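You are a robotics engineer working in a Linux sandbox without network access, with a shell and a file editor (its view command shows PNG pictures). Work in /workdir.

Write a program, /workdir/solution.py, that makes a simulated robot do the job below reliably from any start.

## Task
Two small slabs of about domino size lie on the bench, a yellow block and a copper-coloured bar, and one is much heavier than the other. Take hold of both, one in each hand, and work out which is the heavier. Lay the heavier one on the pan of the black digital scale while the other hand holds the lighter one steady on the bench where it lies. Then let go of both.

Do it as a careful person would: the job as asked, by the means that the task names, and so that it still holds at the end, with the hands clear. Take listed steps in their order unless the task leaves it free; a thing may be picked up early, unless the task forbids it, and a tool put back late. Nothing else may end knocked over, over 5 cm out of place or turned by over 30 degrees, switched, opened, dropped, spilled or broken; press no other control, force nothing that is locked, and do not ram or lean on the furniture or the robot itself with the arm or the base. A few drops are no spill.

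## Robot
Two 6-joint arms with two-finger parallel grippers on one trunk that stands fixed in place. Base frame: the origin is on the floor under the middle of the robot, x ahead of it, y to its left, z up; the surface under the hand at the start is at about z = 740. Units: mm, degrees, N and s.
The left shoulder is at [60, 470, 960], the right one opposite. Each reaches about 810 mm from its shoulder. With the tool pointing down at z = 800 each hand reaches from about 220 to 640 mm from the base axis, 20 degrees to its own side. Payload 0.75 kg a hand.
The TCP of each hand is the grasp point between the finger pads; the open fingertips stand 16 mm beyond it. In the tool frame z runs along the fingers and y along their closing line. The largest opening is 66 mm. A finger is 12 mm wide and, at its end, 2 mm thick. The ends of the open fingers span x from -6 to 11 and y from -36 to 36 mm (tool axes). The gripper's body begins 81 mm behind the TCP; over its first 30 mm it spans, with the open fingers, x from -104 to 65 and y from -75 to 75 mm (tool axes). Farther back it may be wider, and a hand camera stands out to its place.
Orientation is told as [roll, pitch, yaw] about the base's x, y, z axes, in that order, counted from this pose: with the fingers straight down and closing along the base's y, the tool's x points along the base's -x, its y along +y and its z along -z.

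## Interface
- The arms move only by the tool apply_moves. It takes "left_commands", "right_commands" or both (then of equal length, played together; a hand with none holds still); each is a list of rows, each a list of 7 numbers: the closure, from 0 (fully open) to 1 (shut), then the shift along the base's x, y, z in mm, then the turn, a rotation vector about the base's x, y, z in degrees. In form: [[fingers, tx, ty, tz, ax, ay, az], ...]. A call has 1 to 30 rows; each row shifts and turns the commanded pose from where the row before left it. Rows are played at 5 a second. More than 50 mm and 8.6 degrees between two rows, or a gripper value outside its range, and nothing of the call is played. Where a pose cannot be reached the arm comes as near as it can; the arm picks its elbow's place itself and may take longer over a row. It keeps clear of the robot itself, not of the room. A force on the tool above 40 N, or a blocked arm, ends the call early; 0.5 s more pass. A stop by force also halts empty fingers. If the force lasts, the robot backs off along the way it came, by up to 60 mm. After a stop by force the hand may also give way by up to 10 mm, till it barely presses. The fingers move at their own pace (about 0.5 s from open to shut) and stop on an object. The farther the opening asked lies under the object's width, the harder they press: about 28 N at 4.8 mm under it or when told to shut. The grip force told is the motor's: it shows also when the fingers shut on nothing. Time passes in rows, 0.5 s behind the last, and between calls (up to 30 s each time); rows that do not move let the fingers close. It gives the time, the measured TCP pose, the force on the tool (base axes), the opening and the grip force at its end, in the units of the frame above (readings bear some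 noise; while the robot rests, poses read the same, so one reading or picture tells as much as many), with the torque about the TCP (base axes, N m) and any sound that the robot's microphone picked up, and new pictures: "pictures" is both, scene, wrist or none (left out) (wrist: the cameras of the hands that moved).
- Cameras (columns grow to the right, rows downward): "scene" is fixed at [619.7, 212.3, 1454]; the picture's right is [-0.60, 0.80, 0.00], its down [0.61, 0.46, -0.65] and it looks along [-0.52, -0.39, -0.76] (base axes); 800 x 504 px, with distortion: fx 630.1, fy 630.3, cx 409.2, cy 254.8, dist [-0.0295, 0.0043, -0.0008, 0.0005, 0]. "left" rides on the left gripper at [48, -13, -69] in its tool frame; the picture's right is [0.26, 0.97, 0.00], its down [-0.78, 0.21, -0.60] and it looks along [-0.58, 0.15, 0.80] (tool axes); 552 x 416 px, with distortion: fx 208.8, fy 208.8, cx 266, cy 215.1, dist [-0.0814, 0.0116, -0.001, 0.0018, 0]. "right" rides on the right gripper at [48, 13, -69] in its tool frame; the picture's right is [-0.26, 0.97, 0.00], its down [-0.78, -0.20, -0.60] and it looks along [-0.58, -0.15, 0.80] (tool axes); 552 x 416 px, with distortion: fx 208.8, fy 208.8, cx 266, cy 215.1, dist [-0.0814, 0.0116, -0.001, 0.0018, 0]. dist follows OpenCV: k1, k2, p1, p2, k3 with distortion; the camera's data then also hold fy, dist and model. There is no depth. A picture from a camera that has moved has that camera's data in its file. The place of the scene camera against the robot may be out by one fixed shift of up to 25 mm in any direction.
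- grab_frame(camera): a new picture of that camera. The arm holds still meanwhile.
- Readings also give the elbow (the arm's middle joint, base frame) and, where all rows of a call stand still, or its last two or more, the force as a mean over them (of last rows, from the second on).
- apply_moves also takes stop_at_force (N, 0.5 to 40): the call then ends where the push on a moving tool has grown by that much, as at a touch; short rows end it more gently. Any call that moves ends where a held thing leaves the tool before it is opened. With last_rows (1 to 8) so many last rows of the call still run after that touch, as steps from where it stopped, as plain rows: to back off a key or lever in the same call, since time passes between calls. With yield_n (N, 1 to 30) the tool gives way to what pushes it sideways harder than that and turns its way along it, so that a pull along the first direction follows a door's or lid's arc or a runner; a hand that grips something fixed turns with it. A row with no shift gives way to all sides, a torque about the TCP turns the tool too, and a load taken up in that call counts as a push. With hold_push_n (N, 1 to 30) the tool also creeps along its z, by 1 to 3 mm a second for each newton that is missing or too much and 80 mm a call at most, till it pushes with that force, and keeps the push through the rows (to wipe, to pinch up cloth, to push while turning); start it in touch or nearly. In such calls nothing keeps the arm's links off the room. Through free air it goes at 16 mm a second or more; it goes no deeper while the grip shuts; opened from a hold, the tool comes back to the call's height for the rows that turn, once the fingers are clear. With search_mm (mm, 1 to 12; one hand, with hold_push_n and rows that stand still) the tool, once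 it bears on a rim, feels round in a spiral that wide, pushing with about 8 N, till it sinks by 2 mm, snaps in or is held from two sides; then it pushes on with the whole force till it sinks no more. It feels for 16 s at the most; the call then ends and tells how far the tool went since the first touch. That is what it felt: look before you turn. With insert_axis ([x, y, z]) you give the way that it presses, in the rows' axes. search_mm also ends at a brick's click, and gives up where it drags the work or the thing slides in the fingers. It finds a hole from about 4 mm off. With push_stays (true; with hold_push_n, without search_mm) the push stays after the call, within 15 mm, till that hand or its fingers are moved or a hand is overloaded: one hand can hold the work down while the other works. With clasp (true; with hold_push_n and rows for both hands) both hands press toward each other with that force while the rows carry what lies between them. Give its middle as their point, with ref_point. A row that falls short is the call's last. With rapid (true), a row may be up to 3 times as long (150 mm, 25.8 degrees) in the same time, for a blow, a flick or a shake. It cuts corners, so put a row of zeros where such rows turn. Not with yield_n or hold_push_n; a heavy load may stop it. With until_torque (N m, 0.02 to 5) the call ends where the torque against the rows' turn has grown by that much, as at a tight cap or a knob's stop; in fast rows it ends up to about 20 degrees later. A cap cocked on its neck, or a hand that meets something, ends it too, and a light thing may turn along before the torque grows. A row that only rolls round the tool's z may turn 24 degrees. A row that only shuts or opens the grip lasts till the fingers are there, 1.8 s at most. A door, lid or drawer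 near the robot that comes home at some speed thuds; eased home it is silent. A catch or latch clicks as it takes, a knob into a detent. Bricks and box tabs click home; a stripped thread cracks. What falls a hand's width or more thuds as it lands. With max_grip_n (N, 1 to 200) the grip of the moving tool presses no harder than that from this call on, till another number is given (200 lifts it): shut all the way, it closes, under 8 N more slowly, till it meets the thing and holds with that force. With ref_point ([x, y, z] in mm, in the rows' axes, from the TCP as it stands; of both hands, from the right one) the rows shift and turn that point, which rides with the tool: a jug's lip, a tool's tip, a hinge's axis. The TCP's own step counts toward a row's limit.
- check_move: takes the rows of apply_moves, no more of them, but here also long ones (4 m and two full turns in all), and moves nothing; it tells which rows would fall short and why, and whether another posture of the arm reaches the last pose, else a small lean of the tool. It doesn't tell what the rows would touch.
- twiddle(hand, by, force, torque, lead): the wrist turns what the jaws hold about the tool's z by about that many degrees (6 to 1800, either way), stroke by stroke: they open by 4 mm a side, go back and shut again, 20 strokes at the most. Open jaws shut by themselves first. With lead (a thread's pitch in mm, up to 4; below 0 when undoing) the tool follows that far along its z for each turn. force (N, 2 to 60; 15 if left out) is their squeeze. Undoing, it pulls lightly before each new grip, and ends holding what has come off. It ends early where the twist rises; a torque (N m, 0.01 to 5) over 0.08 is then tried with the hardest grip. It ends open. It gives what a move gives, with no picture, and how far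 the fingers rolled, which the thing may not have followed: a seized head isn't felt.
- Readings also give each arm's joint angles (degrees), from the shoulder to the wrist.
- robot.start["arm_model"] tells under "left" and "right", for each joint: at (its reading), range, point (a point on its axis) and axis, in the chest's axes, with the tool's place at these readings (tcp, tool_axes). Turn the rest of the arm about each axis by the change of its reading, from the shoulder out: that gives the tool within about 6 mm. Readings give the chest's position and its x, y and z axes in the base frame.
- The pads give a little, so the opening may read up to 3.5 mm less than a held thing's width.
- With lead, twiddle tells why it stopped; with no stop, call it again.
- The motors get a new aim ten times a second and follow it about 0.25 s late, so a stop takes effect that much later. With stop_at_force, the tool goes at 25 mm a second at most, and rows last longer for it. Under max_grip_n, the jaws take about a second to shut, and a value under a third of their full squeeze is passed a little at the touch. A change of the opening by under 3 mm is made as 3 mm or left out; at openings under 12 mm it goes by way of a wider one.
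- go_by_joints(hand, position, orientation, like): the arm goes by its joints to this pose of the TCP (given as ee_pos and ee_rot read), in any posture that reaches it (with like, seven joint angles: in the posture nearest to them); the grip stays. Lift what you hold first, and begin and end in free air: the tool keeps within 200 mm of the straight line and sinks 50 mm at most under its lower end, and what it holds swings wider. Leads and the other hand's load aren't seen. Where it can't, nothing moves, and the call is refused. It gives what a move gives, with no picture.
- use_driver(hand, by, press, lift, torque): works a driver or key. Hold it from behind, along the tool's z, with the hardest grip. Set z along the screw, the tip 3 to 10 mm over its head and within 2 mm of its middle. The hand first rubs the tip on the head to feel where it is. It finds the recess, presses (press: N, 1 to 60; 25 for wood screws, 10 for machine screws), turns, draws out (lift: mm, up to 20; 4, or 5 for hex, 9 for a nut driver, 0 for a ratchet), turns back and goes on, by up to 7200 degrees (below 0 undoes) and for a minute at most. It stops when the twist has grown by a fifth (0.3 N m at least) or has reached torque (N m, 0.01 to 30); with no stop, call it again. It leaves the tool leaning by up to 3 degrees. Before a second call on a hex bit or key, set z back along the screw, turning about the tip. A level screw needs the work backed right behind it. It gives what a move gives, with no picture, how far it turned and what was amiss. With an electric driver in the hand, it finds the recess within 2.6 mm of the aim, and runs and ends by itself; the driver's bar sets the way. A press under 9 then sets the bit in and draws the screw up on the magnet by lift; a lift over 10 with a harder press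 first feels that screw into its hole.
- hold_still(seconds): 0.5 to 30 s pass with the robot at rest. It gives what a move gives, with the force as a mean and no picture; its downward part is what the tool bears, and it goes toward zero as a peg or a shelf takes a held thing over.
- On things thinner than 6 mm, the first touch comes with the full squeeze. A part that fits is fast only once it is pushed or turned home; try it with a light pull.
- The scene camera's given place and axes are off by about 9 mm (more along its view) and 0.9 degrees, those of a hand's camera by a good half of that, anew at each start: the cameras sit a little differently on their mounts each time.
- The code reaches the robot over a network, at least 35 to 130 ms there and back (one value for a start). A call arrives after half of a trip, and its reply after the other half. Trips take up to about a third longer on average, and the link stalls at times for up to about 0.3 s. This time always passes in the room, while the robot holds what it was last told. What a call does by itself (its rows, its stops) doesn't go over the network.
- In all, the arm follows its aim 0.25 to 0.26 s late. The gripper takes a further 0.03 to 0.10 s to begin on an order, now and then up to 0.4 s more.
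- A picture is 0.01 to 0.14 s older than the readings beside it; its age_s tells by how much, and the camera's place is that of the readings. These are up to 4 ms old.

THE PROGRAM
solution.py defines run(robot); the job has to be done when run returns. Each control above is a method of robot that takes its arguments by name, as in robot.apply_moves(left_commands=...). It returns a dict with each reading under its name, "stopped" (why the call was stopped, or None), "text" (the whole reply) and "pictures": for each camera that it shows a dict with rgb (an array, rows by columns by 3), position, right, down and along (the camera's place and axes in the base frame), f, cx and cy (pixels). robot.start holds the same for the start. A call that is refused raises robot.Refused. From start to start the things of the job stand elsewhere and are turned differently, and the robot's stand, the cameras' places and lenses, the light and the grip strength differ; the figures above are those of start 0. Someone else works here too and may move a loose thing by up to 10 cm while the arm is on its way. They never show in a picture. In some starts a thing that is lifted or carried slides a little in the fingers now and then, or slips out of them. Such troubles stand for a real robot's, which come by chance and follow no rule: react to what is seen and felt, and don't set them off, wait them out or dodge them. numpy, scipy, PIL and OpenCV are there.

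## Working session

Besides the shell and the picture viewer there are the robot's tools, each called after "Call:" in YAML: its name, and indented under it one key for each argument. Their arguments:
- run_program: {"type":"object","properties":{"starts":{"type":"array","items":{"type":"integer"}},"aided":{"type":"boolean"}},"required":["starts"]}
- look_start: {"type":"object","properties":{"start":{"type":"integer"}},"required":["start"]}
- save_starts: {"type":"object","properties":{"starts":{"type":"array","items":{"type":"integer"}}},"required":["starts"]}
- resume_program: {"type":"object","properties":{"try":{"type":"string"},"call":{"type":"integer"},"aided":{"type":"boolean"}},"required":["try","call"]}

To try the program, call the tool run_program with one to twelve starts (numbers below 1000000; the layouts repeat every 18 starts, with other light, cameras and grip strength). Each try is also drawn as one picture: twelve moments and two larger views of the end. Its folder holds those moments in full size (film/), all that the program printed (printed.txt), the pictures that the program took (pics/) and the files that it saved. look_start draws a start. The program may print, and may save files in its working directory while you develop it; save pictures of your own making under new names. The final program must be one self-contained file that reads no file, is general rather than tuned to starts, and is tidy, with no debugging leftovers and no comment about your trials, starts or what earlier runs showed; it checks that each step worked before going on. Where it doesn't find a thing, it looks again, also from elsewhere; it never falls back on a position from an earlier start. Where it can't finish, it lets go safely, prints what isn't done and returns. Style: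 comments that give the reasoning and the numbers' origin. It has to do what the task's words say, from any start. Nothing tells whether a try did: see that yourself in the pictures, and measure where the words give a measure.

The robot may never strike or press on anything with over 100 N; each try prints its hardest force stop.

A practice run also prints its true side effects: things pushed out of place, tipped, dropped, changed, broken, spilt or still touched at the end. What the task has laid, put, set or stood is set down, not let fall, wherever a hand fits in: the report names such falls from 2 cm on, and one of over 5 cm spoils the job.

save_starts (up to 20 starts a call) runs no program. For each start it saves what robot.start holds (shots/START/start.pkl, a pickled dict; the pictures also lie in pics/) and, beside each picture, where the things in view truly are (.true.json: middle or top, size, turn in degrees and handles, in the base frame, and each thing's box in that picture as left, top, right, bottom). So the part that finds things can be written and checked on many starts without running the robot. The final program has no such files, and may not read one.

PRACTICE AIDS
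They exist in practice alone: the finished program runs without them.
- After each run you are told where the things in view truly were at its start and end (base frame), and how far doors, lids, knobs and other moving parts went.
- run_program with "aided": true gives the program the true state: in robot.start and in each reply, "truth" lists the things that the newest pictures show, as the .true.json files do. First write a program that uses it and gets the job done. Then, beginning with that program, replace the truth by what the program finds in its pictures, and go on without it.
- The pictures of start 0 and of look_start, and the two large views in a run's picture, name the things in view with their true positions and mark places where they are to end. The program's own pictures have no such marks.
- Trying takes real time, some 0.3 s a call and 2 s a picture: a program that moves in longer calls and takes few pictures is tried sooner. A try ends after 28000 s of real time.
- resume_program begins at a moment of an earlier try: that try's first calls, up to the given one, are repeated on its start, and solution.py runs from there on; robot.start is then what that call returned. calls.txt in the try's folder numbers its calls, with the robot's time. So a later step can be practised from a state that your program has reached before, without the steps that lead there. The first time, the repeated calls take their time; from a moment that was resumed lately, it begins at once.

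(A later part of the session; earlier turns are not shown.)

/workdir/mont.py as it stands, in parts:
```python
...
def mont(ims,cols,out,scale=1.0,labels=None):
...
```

```bash
cd /workdir && ls && cat src/a_vision.py
```

```text
an2.py
data.py
exp
fing.py
fing2.py
fing3.py
geo.py
mont.py
pics
runs
shots
show.py
solution.py
src
start0
t_vis.py
t_vis2.py
tilt.py
truth.py
view
vis.pkl
"""Heft two small slabs and lay the heavier on the scale while the lighter is held.

Units are mm, degrees, N and s, in the robot's base frame. A "place" is [x, y, yaw].
"""

import itertools

import cv2
import numpy as np
from scipy.ndimage import map_coordinates
from scipy.spatial.transform import Rotation

# ---------------------------------------------------------------- the things

BENCH_Z = 740.0                  # from the robot's description; each hand feels for it as well
ZONE = ((170, 660), (-520, 520))  # x and y of the bench that the hands can reach

BLOCK_SIZE = (39.0, 24.0, 14.5)  # length, width, height
BAR_SIZE = (50.0, 14.0, 8.0)

# The scale is placed by its display, the one part that stands out against the dark bench.
# In its frame the origin is the display's middle and x runs from there across the pan.
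SCALE_HEIGHT = 18.0
DISPLAY_SIZE = (26.0, 60.0, 0.0)
PAN_MIDDLE, PAN_HALF = np.array([104.0, 0.0]), np.array([70.0, 73.0])
BODY_MIDDLE, BODY_HALF = np.array([86.0, 0.0]), np.array([110.0, 85.0])
TARE_BUTTON = np.array([0.0, -55.0])

# ----------------------------------------------------------------- the robot

FULL_GAP = 66.0
# A fingertip is a wedge. Its corners in the tool frame, with y counted outward from the pad,
# at the very end and 30 mm farther up, as its outline in the hand cameras shows them.
FINGER_END = np.array([[-2.2, 0, 16], [7.7, 0, 16], [7.7, 1.7, 16], [-2.2, 1.7, 16]])
FINGER_UP = np.array([[-13.2, 3.1, -14], [13.4, 0, -14], [13.4, 15.7, -14], [-10.2, 15.7, -14]])
TIP = np.array([2.75, 0.0, 16.0])  # midway between the two finger ends


class Failed(Exception):
    """A step could not be done."""


def wrap(angle, period=360.0):
    return (angle + period / 2) % period - period / 2


def turned(points, yaw):
    """Points [..., 2] turned about z; yaw broadcasts against their leading axes."""
    points = np.asarray(points, float)
    c, s = np.cos(np.radians(yaw)), np.sin(np.radians(yaw))
    x, y = points[..., 0], points[..., 1]
    return np.stack([c * x - s * y, s * x + c * y], -1)


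def to_base(place, points):
    return place[:2] + turned(points, place[2])


def to_local(place, points):
    return turned(np.asarray(points) - place[:2], -place[2])


def at_height(points, z):
    return np.concatenate([points, np.broadcast_to(z, points.shape[:-1])[..., None]], -1)


def ramp(value, low, high):
    return np.clip((value - low) / (high - low), 0, 1)


def grid(*axes):
    return np.array(list(itertools.product(*axes)), float)


# -------------------------------------------------------------------- seeing


class View:
    """A picture with its camera's geometry."""

    def __init__(self, picture, shift=0.0):
        self.picture = picture
        self.eye = np.asarray(picture["position"], float) + shift
        self.axes = np.array([picture[key] for key in ("right", "down", "along")], float)
        self.raw = cv2.GaussianBlur(np.asarray(picture["rgb"], np.float32), (0, 0), 0.7)
        self.hidden = np.zeros(self.raw.shape[:2], np.uint8)
        # Most of any picture is grey (bench, robot, floor), which tells the colour cast.
        middling = self.raw[(self.raw.min(2) > 25) & (self.raw.max(2) < 220)]
        cast = np.median(middling / middling[:, 1:2], 0) if len(middling) else np.ones(3)
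        self.red, self.green, self.blue = np.moveaxis(self.raw / cast, 2, 0)

    def pixels(self, points):
        """Columns and rows at which points appear, by OpenCV's lens model."""
        seen = (points - self.eye) @ self.axes.T
        depth = np.maximum(seen[..., 2], 1.0)
        x, y = seen[..., 0] / depth, seen[..., 1] / depth
        k1, k2, p1, p2, k3 = self.picture.get("dist", np.zeros(5))
        r2 = np.minimum(x * x + y * y, 5.0)  # the picture's corners are at 4
        gain = 1 + r2 * (k1 + r2 * (k2 + r2 * k3))
        xy = np.clip(x * y, -5, 5)
        u = x * gain + 2 * p1 * xy + p2 * (r2 + 2 * np.minimum(x * x, 5))
        v = y * gain + 2 * p2 * xy + p1 * (r2 + 2 * np.minimum(y * y, 5))
        f = self.picture["f"]
        return np.stack([self.picture["cx"] + f * u,
                         self.picture["cy"] + self.picture.get("fy", f) * v], -1)

    def hide(self, corners):
        """Leave out of account what lies behind the convex body with these corners."""
        outline = cv2.convexHull(np.int32(np.round(self.pixels(corners))))
        cv2.fillConvexPoly(self.hidden, outline, 1)
        cv2.polylines(self.hidden, [outline], True, 1, 3)

    def masked(self, image):
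        return np.where(self.hidden, np.nan, image).astype(np.float32)

    def sample(self, image, points):
        return read_pixels(image, self.pixels(points))

    def pixel_size(self, point):
        return np.linalg.norm(point - self.eye) / self.picture["f"]

    def yellowness(self):
        # Half or more on the block, a quarter on copper and on knots in the wood.
        return (self.green - self.blue) / (self.green + 25)

    def redness(self):
        # About 0.3 on copper, under 0.1 on the bench, over 0.5 on things that are truly red.
        return (self.red - self.green) / (self.red + 25)

    def yellow(self):
        return ramp(self.yellowness(), 0.16, 0.4) * ramp(self.redness(), 0.5, 0.4)

    def copper(self):
        # Where the bar mirrors a lamp it is white but for a copper-coloured rim.
        tinted = ramp(self.redness(), 0.05, 0.2) * ramp(self.redness(), 0.6, 0.45)
        glare = ramp(self.raw.min(2), 150, 190) * ramp(self.raw[..., 0], 190, 240)
        return np.maximum(tinted, glare) * ramp(self.yellowness(), 0.45, 0.32)

    def brightness(self):
        return np.log(self.green + 15)

    def lit(self):
        # The display is brighter than the scale's top, and greener even where that shines.
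        tint = (2 * self.green - self.red - self.blue) / (2 * self.green + 50)
        return self.brightness() / 0.8 + np.clip(tint, -0.02, 0.1) / 0.12


def read_pixels(image, pixels):
    """The image's values at [..., (column, row)]; NaN outside it."""
    return map_coordinates(image, [pixels[..., 1], pixels[..., 0]], order=1, cval=np.nan)


def climb(score, start, steps, rounds):
    """Maximise score(candidates) on ever finer grids round start."""
    offsets = grid(*[range(-2, 3)] * len(start))
    offsets = offsets[np.argsort(np.abs(offsets).sum(1), kind="stable")]
    best = np.asarray(start, float)
    for k in range(rounds):
        candidates = best + offsets * np.asarray(steps) * 0.55 ** k
        scores = score(candidates)
        best = candidates[np.argmax(scores)]
    return best, scores.max()


def edge_steps(view, image, size, floor, places):
    """How much the image falls across the outline of a box: [place, side, point along it]."""
    length, width, height = size
    normals = np.array([[1, 0], [0, 1], [-1, 0], [0, -1]], float)
    along = np.linspace(-0.8, 0.8, 9)[None, :, None]  # short of the rounded corners
    rim = (normals[:, None] + along * turned(normals, 90)[:, None]) * [length / 2, width / 2]
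    yaws = places[:, 2, None, None]
    rim = places[:, None, None, :2] + turned(rim, yaws)
    normals = turned(normals[:, None], yaws)
    # A side that faces the camera shows down to its foot, the others end at the top edge.
    faces = ((view.eye[:2] - rim) * normals).sum(-1) > 0
    z = np.where(faces, floor, floor + height)
    pixel = view.pixel_size(np.r_[places[0, :2], floor])
    steps = []
    for reach in (max(1.0, 1.2 * pixel), max(2.5, 2.2 * pixel)):
        inside = view.sample(image, at_height(rim - reach * normals, z))
        outside = view.sample(image, at_height(rim + reach * normals, z))
        steps.append(np.clip(inside - outside, -1, 1))
    return np.mean(steps, 0)


def outline_score(view, image, size, floor, places):
    """1 for a sharp outline all round. Hidden stretches count a little against it."""
    steps = edge_steps(view, image, size, floor, places)
    weights = np.sqrt(np.tile([size[1], size[0]], 2))[None, :, None]
    seen = ~np.isnan(steps)
    return (np.nan_to_num(steps) * weights).sum((1, 2)) / (np.where(seen, 1, 0.4) * weights).sum((1, 2))


def find_boxes(view, image, size, floor, near=None, radius=0.0, count=5):
    """The likeliest places of a box that is high in the image: [(place, score), ...]."""
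    cell, margin = 2.0, 40.0
    spans = ZONE if near is None else [(c - radius, c + radius) for c in near[:2]]
    xs, ys = (np.arange(low - margin, high + margin, cell) for low, high in spans)
    plane = np.stack(np.meshgrid(xs, ys, indexing="ij"), -1)
    top_view = view.sample(image, at_height(plane, floor + 0.7 * size[2]))
    unseen = np.isnan(top_view)
    if unseen.all():
        return []
    top_view[unseen] = np.median(top_view[~unseen])

    # First a rough match, inside against a 7 mm border, on the view from above.
    span = np.arange(-margin, margin + 1, cell)
    patch = np.stack(np.meshgrid(span, span, indexing="ij"), -1)
    yaws = np.arange(0, 180, 15)
    matches = []
    for yaw in yaws:
        beyond = (np.abs(turned(patch, -yaw)) - np.array(size[:2]) / 2).max(-1)
        inside, border = beyond < 0, (beyond > 1) & (beyond < 8)
        matches.append(cv2.filter2D(top_view, -1, inside / inside.sum() - border / border.sum()))
    match = np.max(matches, 0)
    match[unseen] = 0
    if near is not None:
        match[np.linalg.norm(plane - near[:2], axis=-1) > radius] = 0

    def score(places):
        return outline_score(view, image, size, floor, places)

    found = []
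    for _ in range(count):
        peak = np.unravel_index(np.argmax(match), match.shape)
        if match[peak] < 0.12:
            break
        match[np.linalg.norm(plane - plane[peak], axis=-1) < 30] = 0
        # Then the true outline. Seen from the side, the rough match can mistake the yaw.
        starts = np.r_[plane[peak], 0] + grid(range(-6, 7, 3), range(-6, 7, 3), yaws)
        found.append(climb(score, starts[np.argmax(score(starts))], (2.0, 2.0, 5.0), 6))
    return sorted(found, key=lambda item: -item[1])


def border(size, distance, count=48):
    """Points round a rectangle, this far outside it."""
    rays = turned([1.0, 0.0], np.linspace(0, 360, count, endpoint=False))
    return rays / np.abs(rays).max(1, keepdims=True) * (np.array(size[:2]) / 2 + distance)


def mean_seen(values):
    seen = ~np.isnan(values)
    return values[seen].mean() if seen.any() else 0.0


def slab_checks(view, size, floor, place):
    top = floor + size[2]
    warmth = view.masked((view.red - view.blue) / (view.red + 25))
    rims = [view.sample(warmth, at_height(to_base(place, border(size, d)), top)) for d in (-3, -1.5, 0)]
    rim = mean_seen(np.max(rims, 0))
    colour = np.hypot(view.redness(), view.yellowness())
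    around = view.sample(view.masked(ramp(colour, 0.3, 0.45)), at_height(to_base(place, border(size, 14)), floor + size[2] / 2))
    hue = mean_seen(view.sample(view.masked(view.yellowness()), at_height(to_base(place, border(size, -2)), top)))
    return rim, mean_seen(around), hue


def scale_checks(view, place):
    top = BENCH_Z + SCALE_HEIGHT
    light = view.masked(view.brightness())
    pixel = view.pixel_size(np.r_[place[:2], top])
    detail = np.abs(light - cv2.GaussianBlur(view.brightness(), (0, 0), 4 / pixel))
    patch = grid(range(-10, 11, 2), range(-10, 11, 2))

    def busy(point):
        return mean_seen(view.sample(detail, at_height(to_base(place, point + patch), top)))
    inner = at_height(to_base(place, border(DISPLAY_SIZE, -4)), top)
    return busy(TARE_BUTTON), busy(-TARE_BUTTON), np.mean([busy(np.array([40.0, y])) for y in (-50, -25, 0, 25, 50)]), mean_seen(view.sample(view.yellowness(), inner)), mean_seen(view.sample(view.redness(), inner))
```

```bash
cd /workdir && cat exp/base.py && cat exp/e3.py && cat data.py mont.py show.py t_vis2.py && ls runs fing*
```

```text
import numpy as np, pickle, cv2, os, sys
from scipy.spatial.transform import Rotation as Rot
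R0=np.diag([-1.,1,-1])
H=('left','right')
def rotm(r): return Rot.from_euler('xyz',r,degrees=True).as_matrix()@R0
class B:
    def __init__(s,robot):
        s.r=robot; s.last=robot.start; s.log=[('start',robot.start)]
        s.cp={h:np.array(robot.start[h+'_ee_pos'],float) for h in H}
        s.cR={h:rotm(robot.start[h+'_ee_rot']) for h in H}
        s.g={h:0. for h in H}
        s.truth={}
        s.upd(robot.start)
    def upd(s,rep):
        t=rep.get('truth')
        if t:
            if isinstance(t,dict): t=t.get('things',t)
            for x in t: s.truth[x['name']]=x
    def show(s,tag,hands=H):
        r=s.last
        print(tag,'t=%.1f'%r['time_s'],r['stopped'] or '',*['| %s p-c %s z %.1f rot %s F %s gap %.1f/%.1f'%(h[0],np.round(np.array(r[h+'_ee_pos'])-s.cp[h],1),r[h+'_ee_pos'][2],r[h+'_ee_rot'],r[h+'_contact_force'],r[h+'_finger_gap'],r[h+'_finger_force']) for h in hands])
    def rec(s,tag,rep):
        if rep.get('stopped') and 'now the measured' in rep['stopped']:
            for h in H: s.cp[h]=np.array(rep[h+'_ee_pos'],float); s.cR[h]=rotm(rep[h+'_ee_rot'])
        s.last=rep; s.upd(rep); s.log.append((tag,dict(rep,cp={h:s.cp[h].copy() for h in H})))
        return rep
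    def go(s,tag,goals,step=25,n=None,still=0,**kw):
        # goals: hand -> (pos, R or None, grip or None)
        D={}
        N=1
        for h,(p,R,g) in goals.items():
            d=np.array(p,float)-s.cp[h]
            rv=Rot.from_matrix((s.cR[h] if R is None else R)@s.cR[h].T).as_rotvec(degrees=True)
            N=max(N,int(np.ceil(np.linalg.norm(d)/step)),int(np.ceil(np.linalg.norm(rv)/8)))
            D[h]=(d,rv)
            if g is not None: s.g[h]=g
            s.cp[h]=np.array(p,float)
            if R is not None: s.cR[h]=R
        N=n or N
        a={h+'_commands':[[s.g[h],*map(float,d/N),*map(float,rv/N)]]*N+[[s.g[h],0,0,0,0,0,0]]*still for h,(d,rv) in D.items()}
        return s.rec(tag,s.r.apply_moves(**a,**kw))
    def by(s,tag,d,**kw):
        return s.go(tag,{h:(s.cp[h]+np.array(v),None,None) for h,v in d.items()},**kw)
    def save(s): pickle.dump(s.log,open('log.pkl','wb'))
def wrap(a,p=180): return (a+p/2)%p-p/2

NM={'left':'beeswax block','right':'copper ingot'}
OP={'left':1-48/66,'right':1-38/66}
def pos(b,h): return np.array(b.last[h+'_ee_pos'],float)
def approach(b,zs=(900,850,810,790,790,775)):
    off={h:np.zeros(3) for h in H}
    for k,z in enumerate(zs):
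        G={h:(np.r_[b.truth[NM[h]]['centre'][:2],z],rotm([0,0,wrap(b.truth[NM[h]]['yaw'])]),OP[h]) for h in H}
        b.go('z%d'%z,{h:(G[h][0]-off[h],G[h][1],G[h][2]) for h in H},pictures='wrist',still=2)
        if k: off={h:pos(b,h)-b.cp[h] for h in H}
    b.show('appr')
def touch(b):
    done={}
    for k in range(25):
        hs=[h for h in H if h not in done]
        if not hs: break
        z0={h:(pos(b,h)[2]-b.cp[h][2]) for h in hs}
        if k==0: ref=z0
        b.by('dn',{h:(0,0,-2) for h in hs},pictures='none',still=1)
        for h in hs:
            if pos(b,h)[2]-b.cp[h][2]>ref[h]+2.5 and pos(b,h)[2]<763: done[h]=(pos(b,h)[2],pos(b,h)[2]-ref[h])
    b.show('touch'); print(done)
    return done
def tool(yaw,pitch): return Rot.from_euler('z',yaw,degrees=True).as_matrix()@rotm([0,-pitch,0])
def run(robot):
    b=B(robot)
    rng=np.random.default_rng(int(b.cp['left'][0]*10))
    P={'left':0,'right':rng.choice([0,15,25])}
    OP={'left':1-43/66,'right':1-32/66}
    b.go('back',{h:(np.r_[min(b.cp[h][0],340),b.truth[NM[h]]['centre'][1]+(20 if h=='left' else -20),960],None,0) for h in H},pictures='both',still=2)
    off={h:np.zeros(3) for h in H}
    for k,z in enumerate((900,850,810,785,770,764)):
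        G={h:(np.r_[b.truth[NM[h]]['centre'][:2],z],tool(wrap(b.truth[NM[h]]['yaw']-(-45 if h=='left' else 45))+(-45 if h=='left' else 45),P[h]),OP[h]) for h in H}
        b.go('z%d'%z,{h:(G[h][0]-off[h],G[h][1],G[h][2]) for h in H},pictures='both' if z in(900,785) else 'wrist',still=2)
        if k: off={h:pos(b,h)-b.cp[h] for h in H}
        if b.last['stopped']: b.show('z%d'%z)
    b.show('appr')
    d=pos(b,'left')-pos(b,'right'); d[2]=0; n=np.linalg.norm(d)
    r=robot.check_move(right_commands=[[0.5,0,0,40,0,0,0]]+[[0.5,*map(float,d*(1-260/n)),0,0,0]]+[[0.5,*map(float,d/n*20),0,0,0]]*10)
    print({k:v for k,v in r.items() if k!='pictures'})
    b.save()
import pickle,glob,json,numpy as np
from truth import truth
def starts():
    for d in sorted(glob.glob('shots/*'),key=lambda x:int(x.split('/')[1])):
        s=int(d.split('/')[1]); yield 's%d'%s,pickle.load(open(d+'/start.pkl','rb')),truth(s)
def runs(pat='runs/00[234]_*'):
    for d in sorted(glob.glob(pat)):
        T={}
        for i,(t,r) in enumerate(pickle.load(open(d+'/log.pkl','rb'))):
            for x in r.get('truth',[]): T[x['name']]=x
            if r['pictures']: yield d[5:].replace('start','')+':'+str(i),r,dict(T)
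import sys,cv2,numpy as np
def mont(ims,cols,out,scale=1.0,labels=None):
    ims=[cv2.resize(i,None,fx=scale,fy=scale,interpolation=cv2.INTER_AREA if scale<1 else cv2.INTER_CUBIC) if scale!=1 else i.copy() for i in ims]
    h=max(i.shape[0] for i in ims);w=max(i.shape[1] for i in ims)
    rows=(len(ims)+cols-1)//cols
    M=np.zeros((rows*h,cols*w,3),np.uint8)
    for k,i in enumerate(ims):
        if labels: cv2.putText(i,str(labels[k]),(4,16),0,0.55,(0,255,0),2)
        M[k//cols*h:k//cols*h+i.shape[0],k%cols*w:k%cols*w+i.shape[1]]=i
    cv2.imwrite(out,M)
import geo
def drawcrop(v,size,fl,place,label,px=130,rad=55):
    X=np.r_[place[:2],fl];q=v.pixels(X);r=rad/v.pixel_size(X)*np.linalg.norm(X-v.eye)/max((X-v.eye)@v.axes[2],10)
    im,f=geo.crop(np.ascontiguousarray(v.picture['rgb'][...,::-1]),q,r,px/2/r);im=cv2.resize(im,(px,px))
    B=v.pixels(geo.box(X+[0,0,size[2]/2],size,place[2]))
    cv2.polylines(im,[cv2.convexHull(np.int32(f(B)*8))],1,(255,200,0),1,cv2.LINE_AA,3)
    cv2.putText(im,label,(2,11),0,.36,(0,255,0),1);return im
import pickle,numpy as np
np.set_printoptions(precision=2,suppress=True,linewidth=200)
out=pickle.load(open('vis.pkl','rb'))
for name in('beeswax block','copper ingot','kitchen scale pan'):
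    O=[o for o in out if o[2]==name]
    print(name,'scene scores',np.percentile([o[4][1] if o[4] else 0 for o in O if o[1]=='scene'],[0,3,10,25,50]))
    G=np.array([o[4][1:] for o in O if o[4] and o[4][1]>.55]);print(' true',len(G));print(np.percentile(G,[0,1,5,50,95,99,100],axis=0).T)
    B=[(o[0],o[1],f) for o in O for f in o[7] if f[1]>.5];print(' false',len(B));print(np.percentile([b[2][1:] for b in B],[0,1,5,50,95,99,100],axis=0).T)
fing.py
fing2.py
fing3.py

runs:
002_start0
003_start1
003_start2
004_start21
004_start22
004_start23
004_start24
```

```bash
cd /workdir && cat fing3.py t_vis.py truth.py geo.py && python -c "
import pickle
s=pickle.load(open('shots/0/start.pkl','rb'))
print(s.keys()); print(s['arm_model']); print({k:(v if k!='rgb' else v.shape) for k,v in s['pictures']['left'].items()})
"; cat shots/0/pics/*scene.true.json | head -c 2500
```

```text
from geo import *
from mont import *
import pickle,glob
from scipy.ndimage import map_coordinates,gaussian_filter
from scipy.optimize import least_squares
np.set_printoptions(precision=2,suppress=True,linewidth=200)
def pix(p,c):
    x=c[...,0]/c[...,2];y=c[...,1]/c[...,2];k1,k2,p1,p2,k3=p['dist'];r=x*x+y*y;s=1+r*(k1+r*(k2+r*k3))
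    return np.stack([p['f']*(x*s+2*p1*x*y+p2*(r+2*x*x))+p['cx'],p['fy']*(y*s+p1*(r+2*y*y)+2*p2*x*y)+p['cy']],-1)
def verts(sh,gap,s):
    an,af,t,bn,bf,T,en,ef,bn2,tf=sh
    g=gap/2
    return np.array([[an,g,16],[-af,g+tf,16],[-af,g+t,16],[an,g+t,16],[bn,g+en,-14],[-bf,g+ef,-14],[-bf+3,g+T,-14],[bn2,g+T,-14]])*[1,s,1]
def tocam(v,cam,X): return (X-v['pos']-cam[:3])@(v['A']@Rot.from_rotvec(cam[3:],degrees=True).as_matrix().T).T
def edges(v,sh,cam):
    out=[]
    for s in(-1,1):
        c=tocam(v,cam,verts(sh,v['gap'],s));q=c[:,:2]/c[:,2:]
        h=cv2.convexHull(q.astype(np.float32),returnPoints=False)[:,0]
        for i,j in zip(h,np.roll(h,-1)):
            if i>3 and j>3: continue
            L=np.linalg.norm(q[i]-q[j])*208
            n=int(L/4)
            for u in (np.arange(n)+.5)/max(n,1): out.append((s,i,j,u))
    return np.array(out)
def pts(v,sh,cam,E):
    V={s:verts(sh,v['gap'],s) for s in(-1,1)}
    V=np.where(E[:,0,None,None]<0,V[-1],V[1]);k=np.arange(len(E))
    a=V[k,E[:,1].astype(int)];b=V[k,E[:,2].astype(int)];u=E[:,3:]
    q=pix(v['p'],tocam(v,cam,a+(b-a)*u));q2=pix(v['p'],tocam(v,cam,a+(b-a)*(u+.01)))
    d=q2-q;d/=np.linalg.norm(d,axis=1)[:,None]
    return q,np.c_[d[:,1],-d[:,0]]
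def samp(im,q): return map_coordinates(im,[q[...,1],q[...,0]],order=1,mode='nearest')
def view(r,h):
    p=r['pictures'][h];R=rotm(r[h+'_ee_rot'])
    g=p['rgb'].astype(float).mean(2)
    return dict(p=p,pos=(p['position']-r[h+'_ee_pos'])@R,A=camR(p)@R,gap=r[h+'_finger_gap'],g=gaussian_filter(g,.7),lg=np.log(gaussian_filter(g,1)+10))
def coarse(v,sh):
    E=edges(v,sh,np.zeros(6));V={s:verts(sh,v['gap'],s) for s in(-1,1)}
    V=np.where(E[:,0,None,None]<0,V[-1],V[1]);k=np.arange(len(E))
    a=V[k,E[:,1].astype(int)];b=V[k,E[:,2].astype(int)];X=a+(b-a)*E[:,3:]
    _,n=pts(v,sh,np.zeros(6),E)
    r=np.arange(-18,19,1.5);O=np.stack(np.meshgrid(r,r,r),-1).reshape(-1,3)
    q=pix(v['p'],(X[None]-v['pos']-O[:,None])@v['A'].T)
    sc=np.tanh((samp(v['lg'],q+4*n)-samp(v['lg'],q-4*n))/.5).mean(1)
    return O[sc.argmax()],sc.max()
if __name__=='__main__':
    G=[]
    for s in range(18):
        r=pickle.load(open(f'shots/{s}/start.pkl','rb'))
        for h in('left','right'): G.append([view(r,h)])
    for s,d in enumerate(['002_start0','003_start1','003_start2']):
        L=pickle.load(open(f'runs/{d}/log.pkl','rb'))
        for i,h in enumerate(('left','right')):
            G[2*s+i]+=[view(r,h) for t,r in L if h in r['pictures']][1:5]
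    for d in glob.glob('runs/004_*'):
        L=pickle.load(open(f'{d}/log.pkl','rb'))
        for h in('left','right'): G.append([view(r,h) for t,r in L if h in r['pictures']][:5])
    sh=np.array([7.75,2.25,1.5,14,12,15,0,2,14,0.])
    C=np.zeros((len(G),6))
    for i,g in enumerate(G): C[i,:3],sc=coarse(g[0],sh)
    for it,W in enumerate((8,6,4,3,2.5,2)):
        M=[]
        for i,g in enumerate(G):
            for v in g:
                E=edges(v,sh,C[i]);q,n=pts(v,sh,C[i],E);t=np.arange(-W,W+.01,.1)
                Q=q[:,None]+t[None,:,None]*n[:,None]
                d=samp(v['g'],Q+.7*n[:,None])-samp(v['g'],Q-.7*n[:,None]);k=d.argmax(1);ok=(d.max(1)>4)&(k>0)&(k<len(t)-1)
                M.append((i,v,E[ok],Q[np.arange(len(k)),k][ok],n[ok]))
        def res(x):
            s=x[:10];c=x[10:].reshape(-1,6)
            return np.concatenate([((pts(v,s,c[i],E)[0]-Q)*n).sum(1)/.4 for i,v,E,Q,n in M]+[(c/[5,5,5,.3,.3,.3]).ravel(),[(s[0]-s[1]-5.5)/.02,s[9]/.02,s[6]/.1]])
        def rho(z):
            n=len(z)-3-6*len(G);t=1+z[:n];o=np.zeros((3,len(z)));o[0]=z;o[1]=1
            o[0,:n]=2*(t**.5-1);o[1,:n]=t**-.5;o[2,:n]=-.5*t**-1.5;return o
        from scipy.sparse import lil_matrix
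        N=sum(len(m[2]) for m in M);S=lil_matrix((N+6*len(G)+3,10+6*len(G)));S[:N,:10]=1;S[-3:,:10]=1;o=0
        for m in M: S[o:o+len(m[2]),10+6*m[0]:16+6*m[0]]=1;o+=len(m[2])
        for k in range(6*len(G)): S[N+k,10+k]=1
        r=least_squares(res,np.r_[sh,C.ravel()],jac_sparsity=S,loss=rho,max_nfev=25,x_scale='jac')
        sh=r.x[:10];C=r.x[10:].reshape(-1,6);print(W,sh,N,np.median(abs(r.fun[:N]))*.4)
    print(C.mean(0),C.std(0),abs(C).max(0));print(C[0::2].mean(0),C[1::2].mean(0))
    ims=[]
    for i in(0,1,2,3,37,39,41,42,43):
        v=G[i][-1];im,f=crop((255*(v['p']['rgb'][...,::-1]/255.)**.5).astype(np.uint8),(275,190),130,1.8)
        q,n=pts(v,sh,C[i],edges(v,sh,C[i]))
        for a in f(q): cv2.circle(im,tuple(np.int32(a)),1,(0,0,255),-1)
        ims.append(im[80:380])
    mont(ims,3,'view/a.png')
import sys,time
exec(open('src/a_vision.py').read())
from data import *
from mont import *
np.set_printoptions(precision=2,suppress=True,linewidth=200)
out=[]
t0=time.time()
for n,r,T in starts():
    for c in ('scene','left','right'):
        v=View(r['pictures'][c])
        for name,im,size,fl in(('beeswax block',v.yellow(),BLOCK_SIZE,740),('copper ingot',v.copper(),BAR_SIZE,740),('kitchen scale pan',v.lit(),DISPLAY_SIZE,758)):
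            if name not in T: continue
            X=np.array(T[name].get('centre') or T[name]['top'],float)
            if 'pan' in name: X[0]-=104
            F=find_boxes(v,v.masked(im),size,fl)
            if 'pan' in name: F=[(np.r_[p[:2],wrap(p[2],180)],s,*scale_checks(v,np.r_[p[:2],wrap(p[2],180)])) for p,s in F]
            else: F=[(p,s,*slab_checks(v,size,fl,p)) for p,s in F]
            good=[f for f in F if np.linalg.norm(f[0][:2]-X[:2])<68];bad=[f for f in F if np.linalg.norm(f[0][:2]-X[:2])>=68]
            out.append((n,c,name,X,good[0] if good else None,bad[0] if bad else None,T[name]['yaw'],bad))
print(time.time()-t0)
pickle.dump(out,open('vis.pkl','wb'))
import json
def truth(s):
    T={}
    for c in ['scene','left','right']:
        for t in json.load(open(f'shots/{s}/pics/000_{c}.true.json'))['things']:
            T.setdefault(t['name'],dict(t,cams=[]))['cams'].append(c[0])
    return T
import numpy as np,cv2
from scipy.spatial.transform import Rotation as Rot
R0=np.diag([-1.,1,-1])
def rotm(r): return Rot.from_euler('xyz',r,degrees=True).as_matrix()@R0
def camR(p): return np.array([p['right'],p['down'],p['along']],float)
def Kof(p): return np.array([[p['f'],0,p['cx']],[0,p.get('fy',p['f']),p['cy']],[0,0,1.]])
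def proj(p,X):
    c=(np.atleast_2d(X)-p['position'])@camR(p).T
    return cv2.projectPoints(c.astype(float),np.zeros(3),np.zeros(3),Kof(p),np.array(p['dist'],float))[0][:,0]
def box(c,size,yaw):
    s=np.array([[i,j,k] for k in(-.5,.5) for i,j in((-.5,-.5),(.5,-.5),(.5,.5),(-.5,.5))])*size
    return s@Rot.from_euler('z',yaw,degrees=True).as_matrix().T+c
def crop(im,c,r,z):
    M=np.array([[z,0,z*(r-c[0])],[0,z,z*(r-c[1])]],float)
    return cv2.warpAffine(im,M,(int(2*r*z),int(2*r*z)),flags=cv2.INTER_CUBIC),lambda q:(np.atleast_2d(q)*z+M[:,2])
dict_keys(['stopped', 'text', 'time_s', 'left_ee_pos', 'left_ee_rot', 'left_contact_force', 'left_ft_torque', 'left_finger_gap', 'left_finger_force', 'left_joint angles', 'left_elbow', 'right_ee_pos', 'right_ee_rot', 'right_contact_force', 'right_ft_torque', 'right_finger_gap', 'right_finger_force', 'right_joint angles', 'right_elbow', 'chest position', 'chest axes', 'pictures', 'arm_model'])
{'left': {'at': [63.76, 38.75, 0.01, 35.61, 0.03, 106.37, 63.65], 'range': [[-175.0, 175.0], [-104.0, 70.0], [0.0, 0.0], [2.0, 178.0], [-175.0, 175.0], [-105.0, 126.0], [-175.0, 175.0]], 'point': [[60.0, 470.0, -48.0], [60.0, 470.0, 0.0], [60.0, 470.0, 0.0], [163.6, 259.9, 196.7], [248.7, 87.2, 250.6], [291.3, 0.8, 277.5], [290.6, 2.0, 172.8]], 'axis': [[0.0, 0.0, -1.0], [0.897, 0.4421, 0.0], [0.0, 0.0, 0.0], [0.897, 0.4421, 0.0], [-0.4258, 0.8638, -0.2695], [0.897, 0.442, -0.0006], [0.0062, -0.0112, 0.9999]], 'slides': [False, False, False, False, False, False, False], 'tcp': [290.1, 3.0, 77.8], 'tool_axes': [[-1.0, 0.0013, 0.0054], [0.0013, 0.9999, 0.0112], [-0.0054, 0.0112, -0.9999]]}, 'right': {'at': [19.53, -11.38, 0.0, 106.7, 0.02, 85.05, 19.45], 'range': [[-175.0, 175.0], [-104.0, 70.0], [0.0, 0.0], [2.0, 178.0], [-175.0, 175.0], [-105.0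, 126.0], [-175.0, 175.0]], 'point': [[60.0, -470.0, -48.1], [60.0, -470.0, 0.0], [60.0, -470.0, 0.0], [59.2, -470.3, 305.9], [246.9, -403.7, 287.3], [340.8, -370.4, 278.0], [340.1, -370.6, 173.3]], 'axis': [[0.0, 0.0, 1.0], [-0.3343, 0.9425, 0.0], [0.0, 0.0, 0.0], [-0.3343, 0.9425, 0.0], [0.9384, 0.3328, -0.0928], [-0.3342, 0.9425, 0.0004], [-0.0063, -0.0018, -1.0]], 'slides': [False, False, False, False, False, False, False], 'tcp': [339.6, -370.8, 78.3], 'tool_axes': [[-1.0, -0.0006, 0.0055], [-0.0006, 1.0, -0.0018], [-0.0055, -0.0018, -1.0]]}}
{'position': array([ 242.7,  -10.5, 1107.7]), 'right': array([-0.2548,  0.9669,  0.0116]), 'down': array([0.7789, 0.1981, 0.595 ]), 'along': array([ 0.573 ,  0.1606, -0.8036]), 'f': 208.8, 'cx': 266.0, 'cy': 215.1, 'fy': 208.8, 'dist': array([-0.0814,  0.0116, -0.001 ,  0.0018,  0.    ]), 'model': 'radial', 'age_s': 0.127, 'rgb': (416, 552, 3)}
{"time_s": 0.0, "things": [{"name": "beeswax block", "centre": [348.0, 80.0, 747.0], "size": [40.0, 25.0, 15.0], "yaw": -139.0, "tilt": 0, "foot_top_z": [740.0, 755.0], "box": [434, 443, 459, 481]}, {"name": "copper ingot", "centre": [275.0, -339.0, 744.0], "size": [50.0, 14.0, 8.0], "yaw": 16.0, "tilt": 0, "foot_top_z": [740.0, 748.0], "box": [230, 244, 255, 272]}, {"name": "kitchen scale pan", "top": [408.0, -106.0, 758.0], "size": [146.0, 140.0], "yaw": -90.0}, {"name": "lid", "centre": [588.0, -443.0, 1053.0], "size": [33.0, 33.0, 16.0], "yaw": 90.0, "tilt": 0, "foot_top_z": [1045.0, 1061.0]}, {"name": "water bottle", "centre": [588.0, -443.0, 899.0], "size": [87.0, 87.0, 318.0], "yaw": 90.0, "tilt": 0, "foot_top_z": [740.0, 1058.0], "box": [-2, 295, 48, 397]}, {"name": "kitchen scale", "centre": [390.0, -106.0, 749.0], "size": [170.0, 220.0, 18.0], "yaw": -90.0, "tilt": 0, "foot_top_z":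 [740.0, 758.0], "box": [195, 310, 406, 506]}, {"name": "kitchen scale tare button", "centre": [304.0, -161.0, 759.0], "handles": [[304.0, -161.0, 761.0]], "moves": "slides", "axis": [0.0, 0.0, -1.0], "now": -0.0, "shut_open": [0.0, 2.0], "box": [310, 321, 324, 332]}, {"name": "long plastic wrapper", "centre": [605.0, -263.0, 743.0], "corners": [[563.0, -114.0, 742.0], [619.0, -416.0, 740.0], [644.0, -413.0, 746.0], [588.0, -110.0, 740.0]], "top_z": 750.0, "own_corners": [[644.0, -413.0, 746.0], [588.0, -110.0, 740.0], [563.0, -114.0, 742.0], [619.0, -416.0, 740.0]], "lies_open": 1.0, "box": [-2, 398, 194, 516]}, {"name": "brass filigree ornament", "centre": [647.0, -240.0, 749.0], "size": [64.0, 49.0, 18.0], "yaw": 82.0, "tilt": 0, "foot_top_z": [740.0, 758.0], "box": [31, 468, 84, 515]}]}
```

```bash
cd /workdir && ls runs/004_start21 runs/004_start21/pics && python -c "
from mont import *
import glob
f=sorted(glob.glob('runs/004_start21/pics/*right.png'))+sorted(glob.glob('runs/004_start21/pics/*left.png'))
print(len(f))
mont([cv2.imread(x) for x in f],4,'view/m.png',0.7,[x.split('/')[-1] for x in f])
"
```

```text
runs/004_start21:
calls.txt
film
film.png
log.pkl
pics
printed.txt
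solution.py

runs/004_start21/pics:
000_left.json
000_left.png
000_right.json
000_right.png
000_scene.json
000_scene.png
001_left.json
001_left.png
001_right.json
001_right.png
001_scene.json
001_scene.png
002_left.json
002_left.png
002_right.json
002_right.png
002_scene.json
002_scene.png
003_left.json
003_left.png
003_right.json
003_right.png
004_left.json
004_left.png
004_right.json
004_right.png
005_left.json
005_left.png
005_right.json
005_right.png
005_scene.json
005_scene.png
006_left.json
006_left.png
006_right.json
006_right.png
007_left.json
007_left.png
007_right.json
007_right.png
16
```

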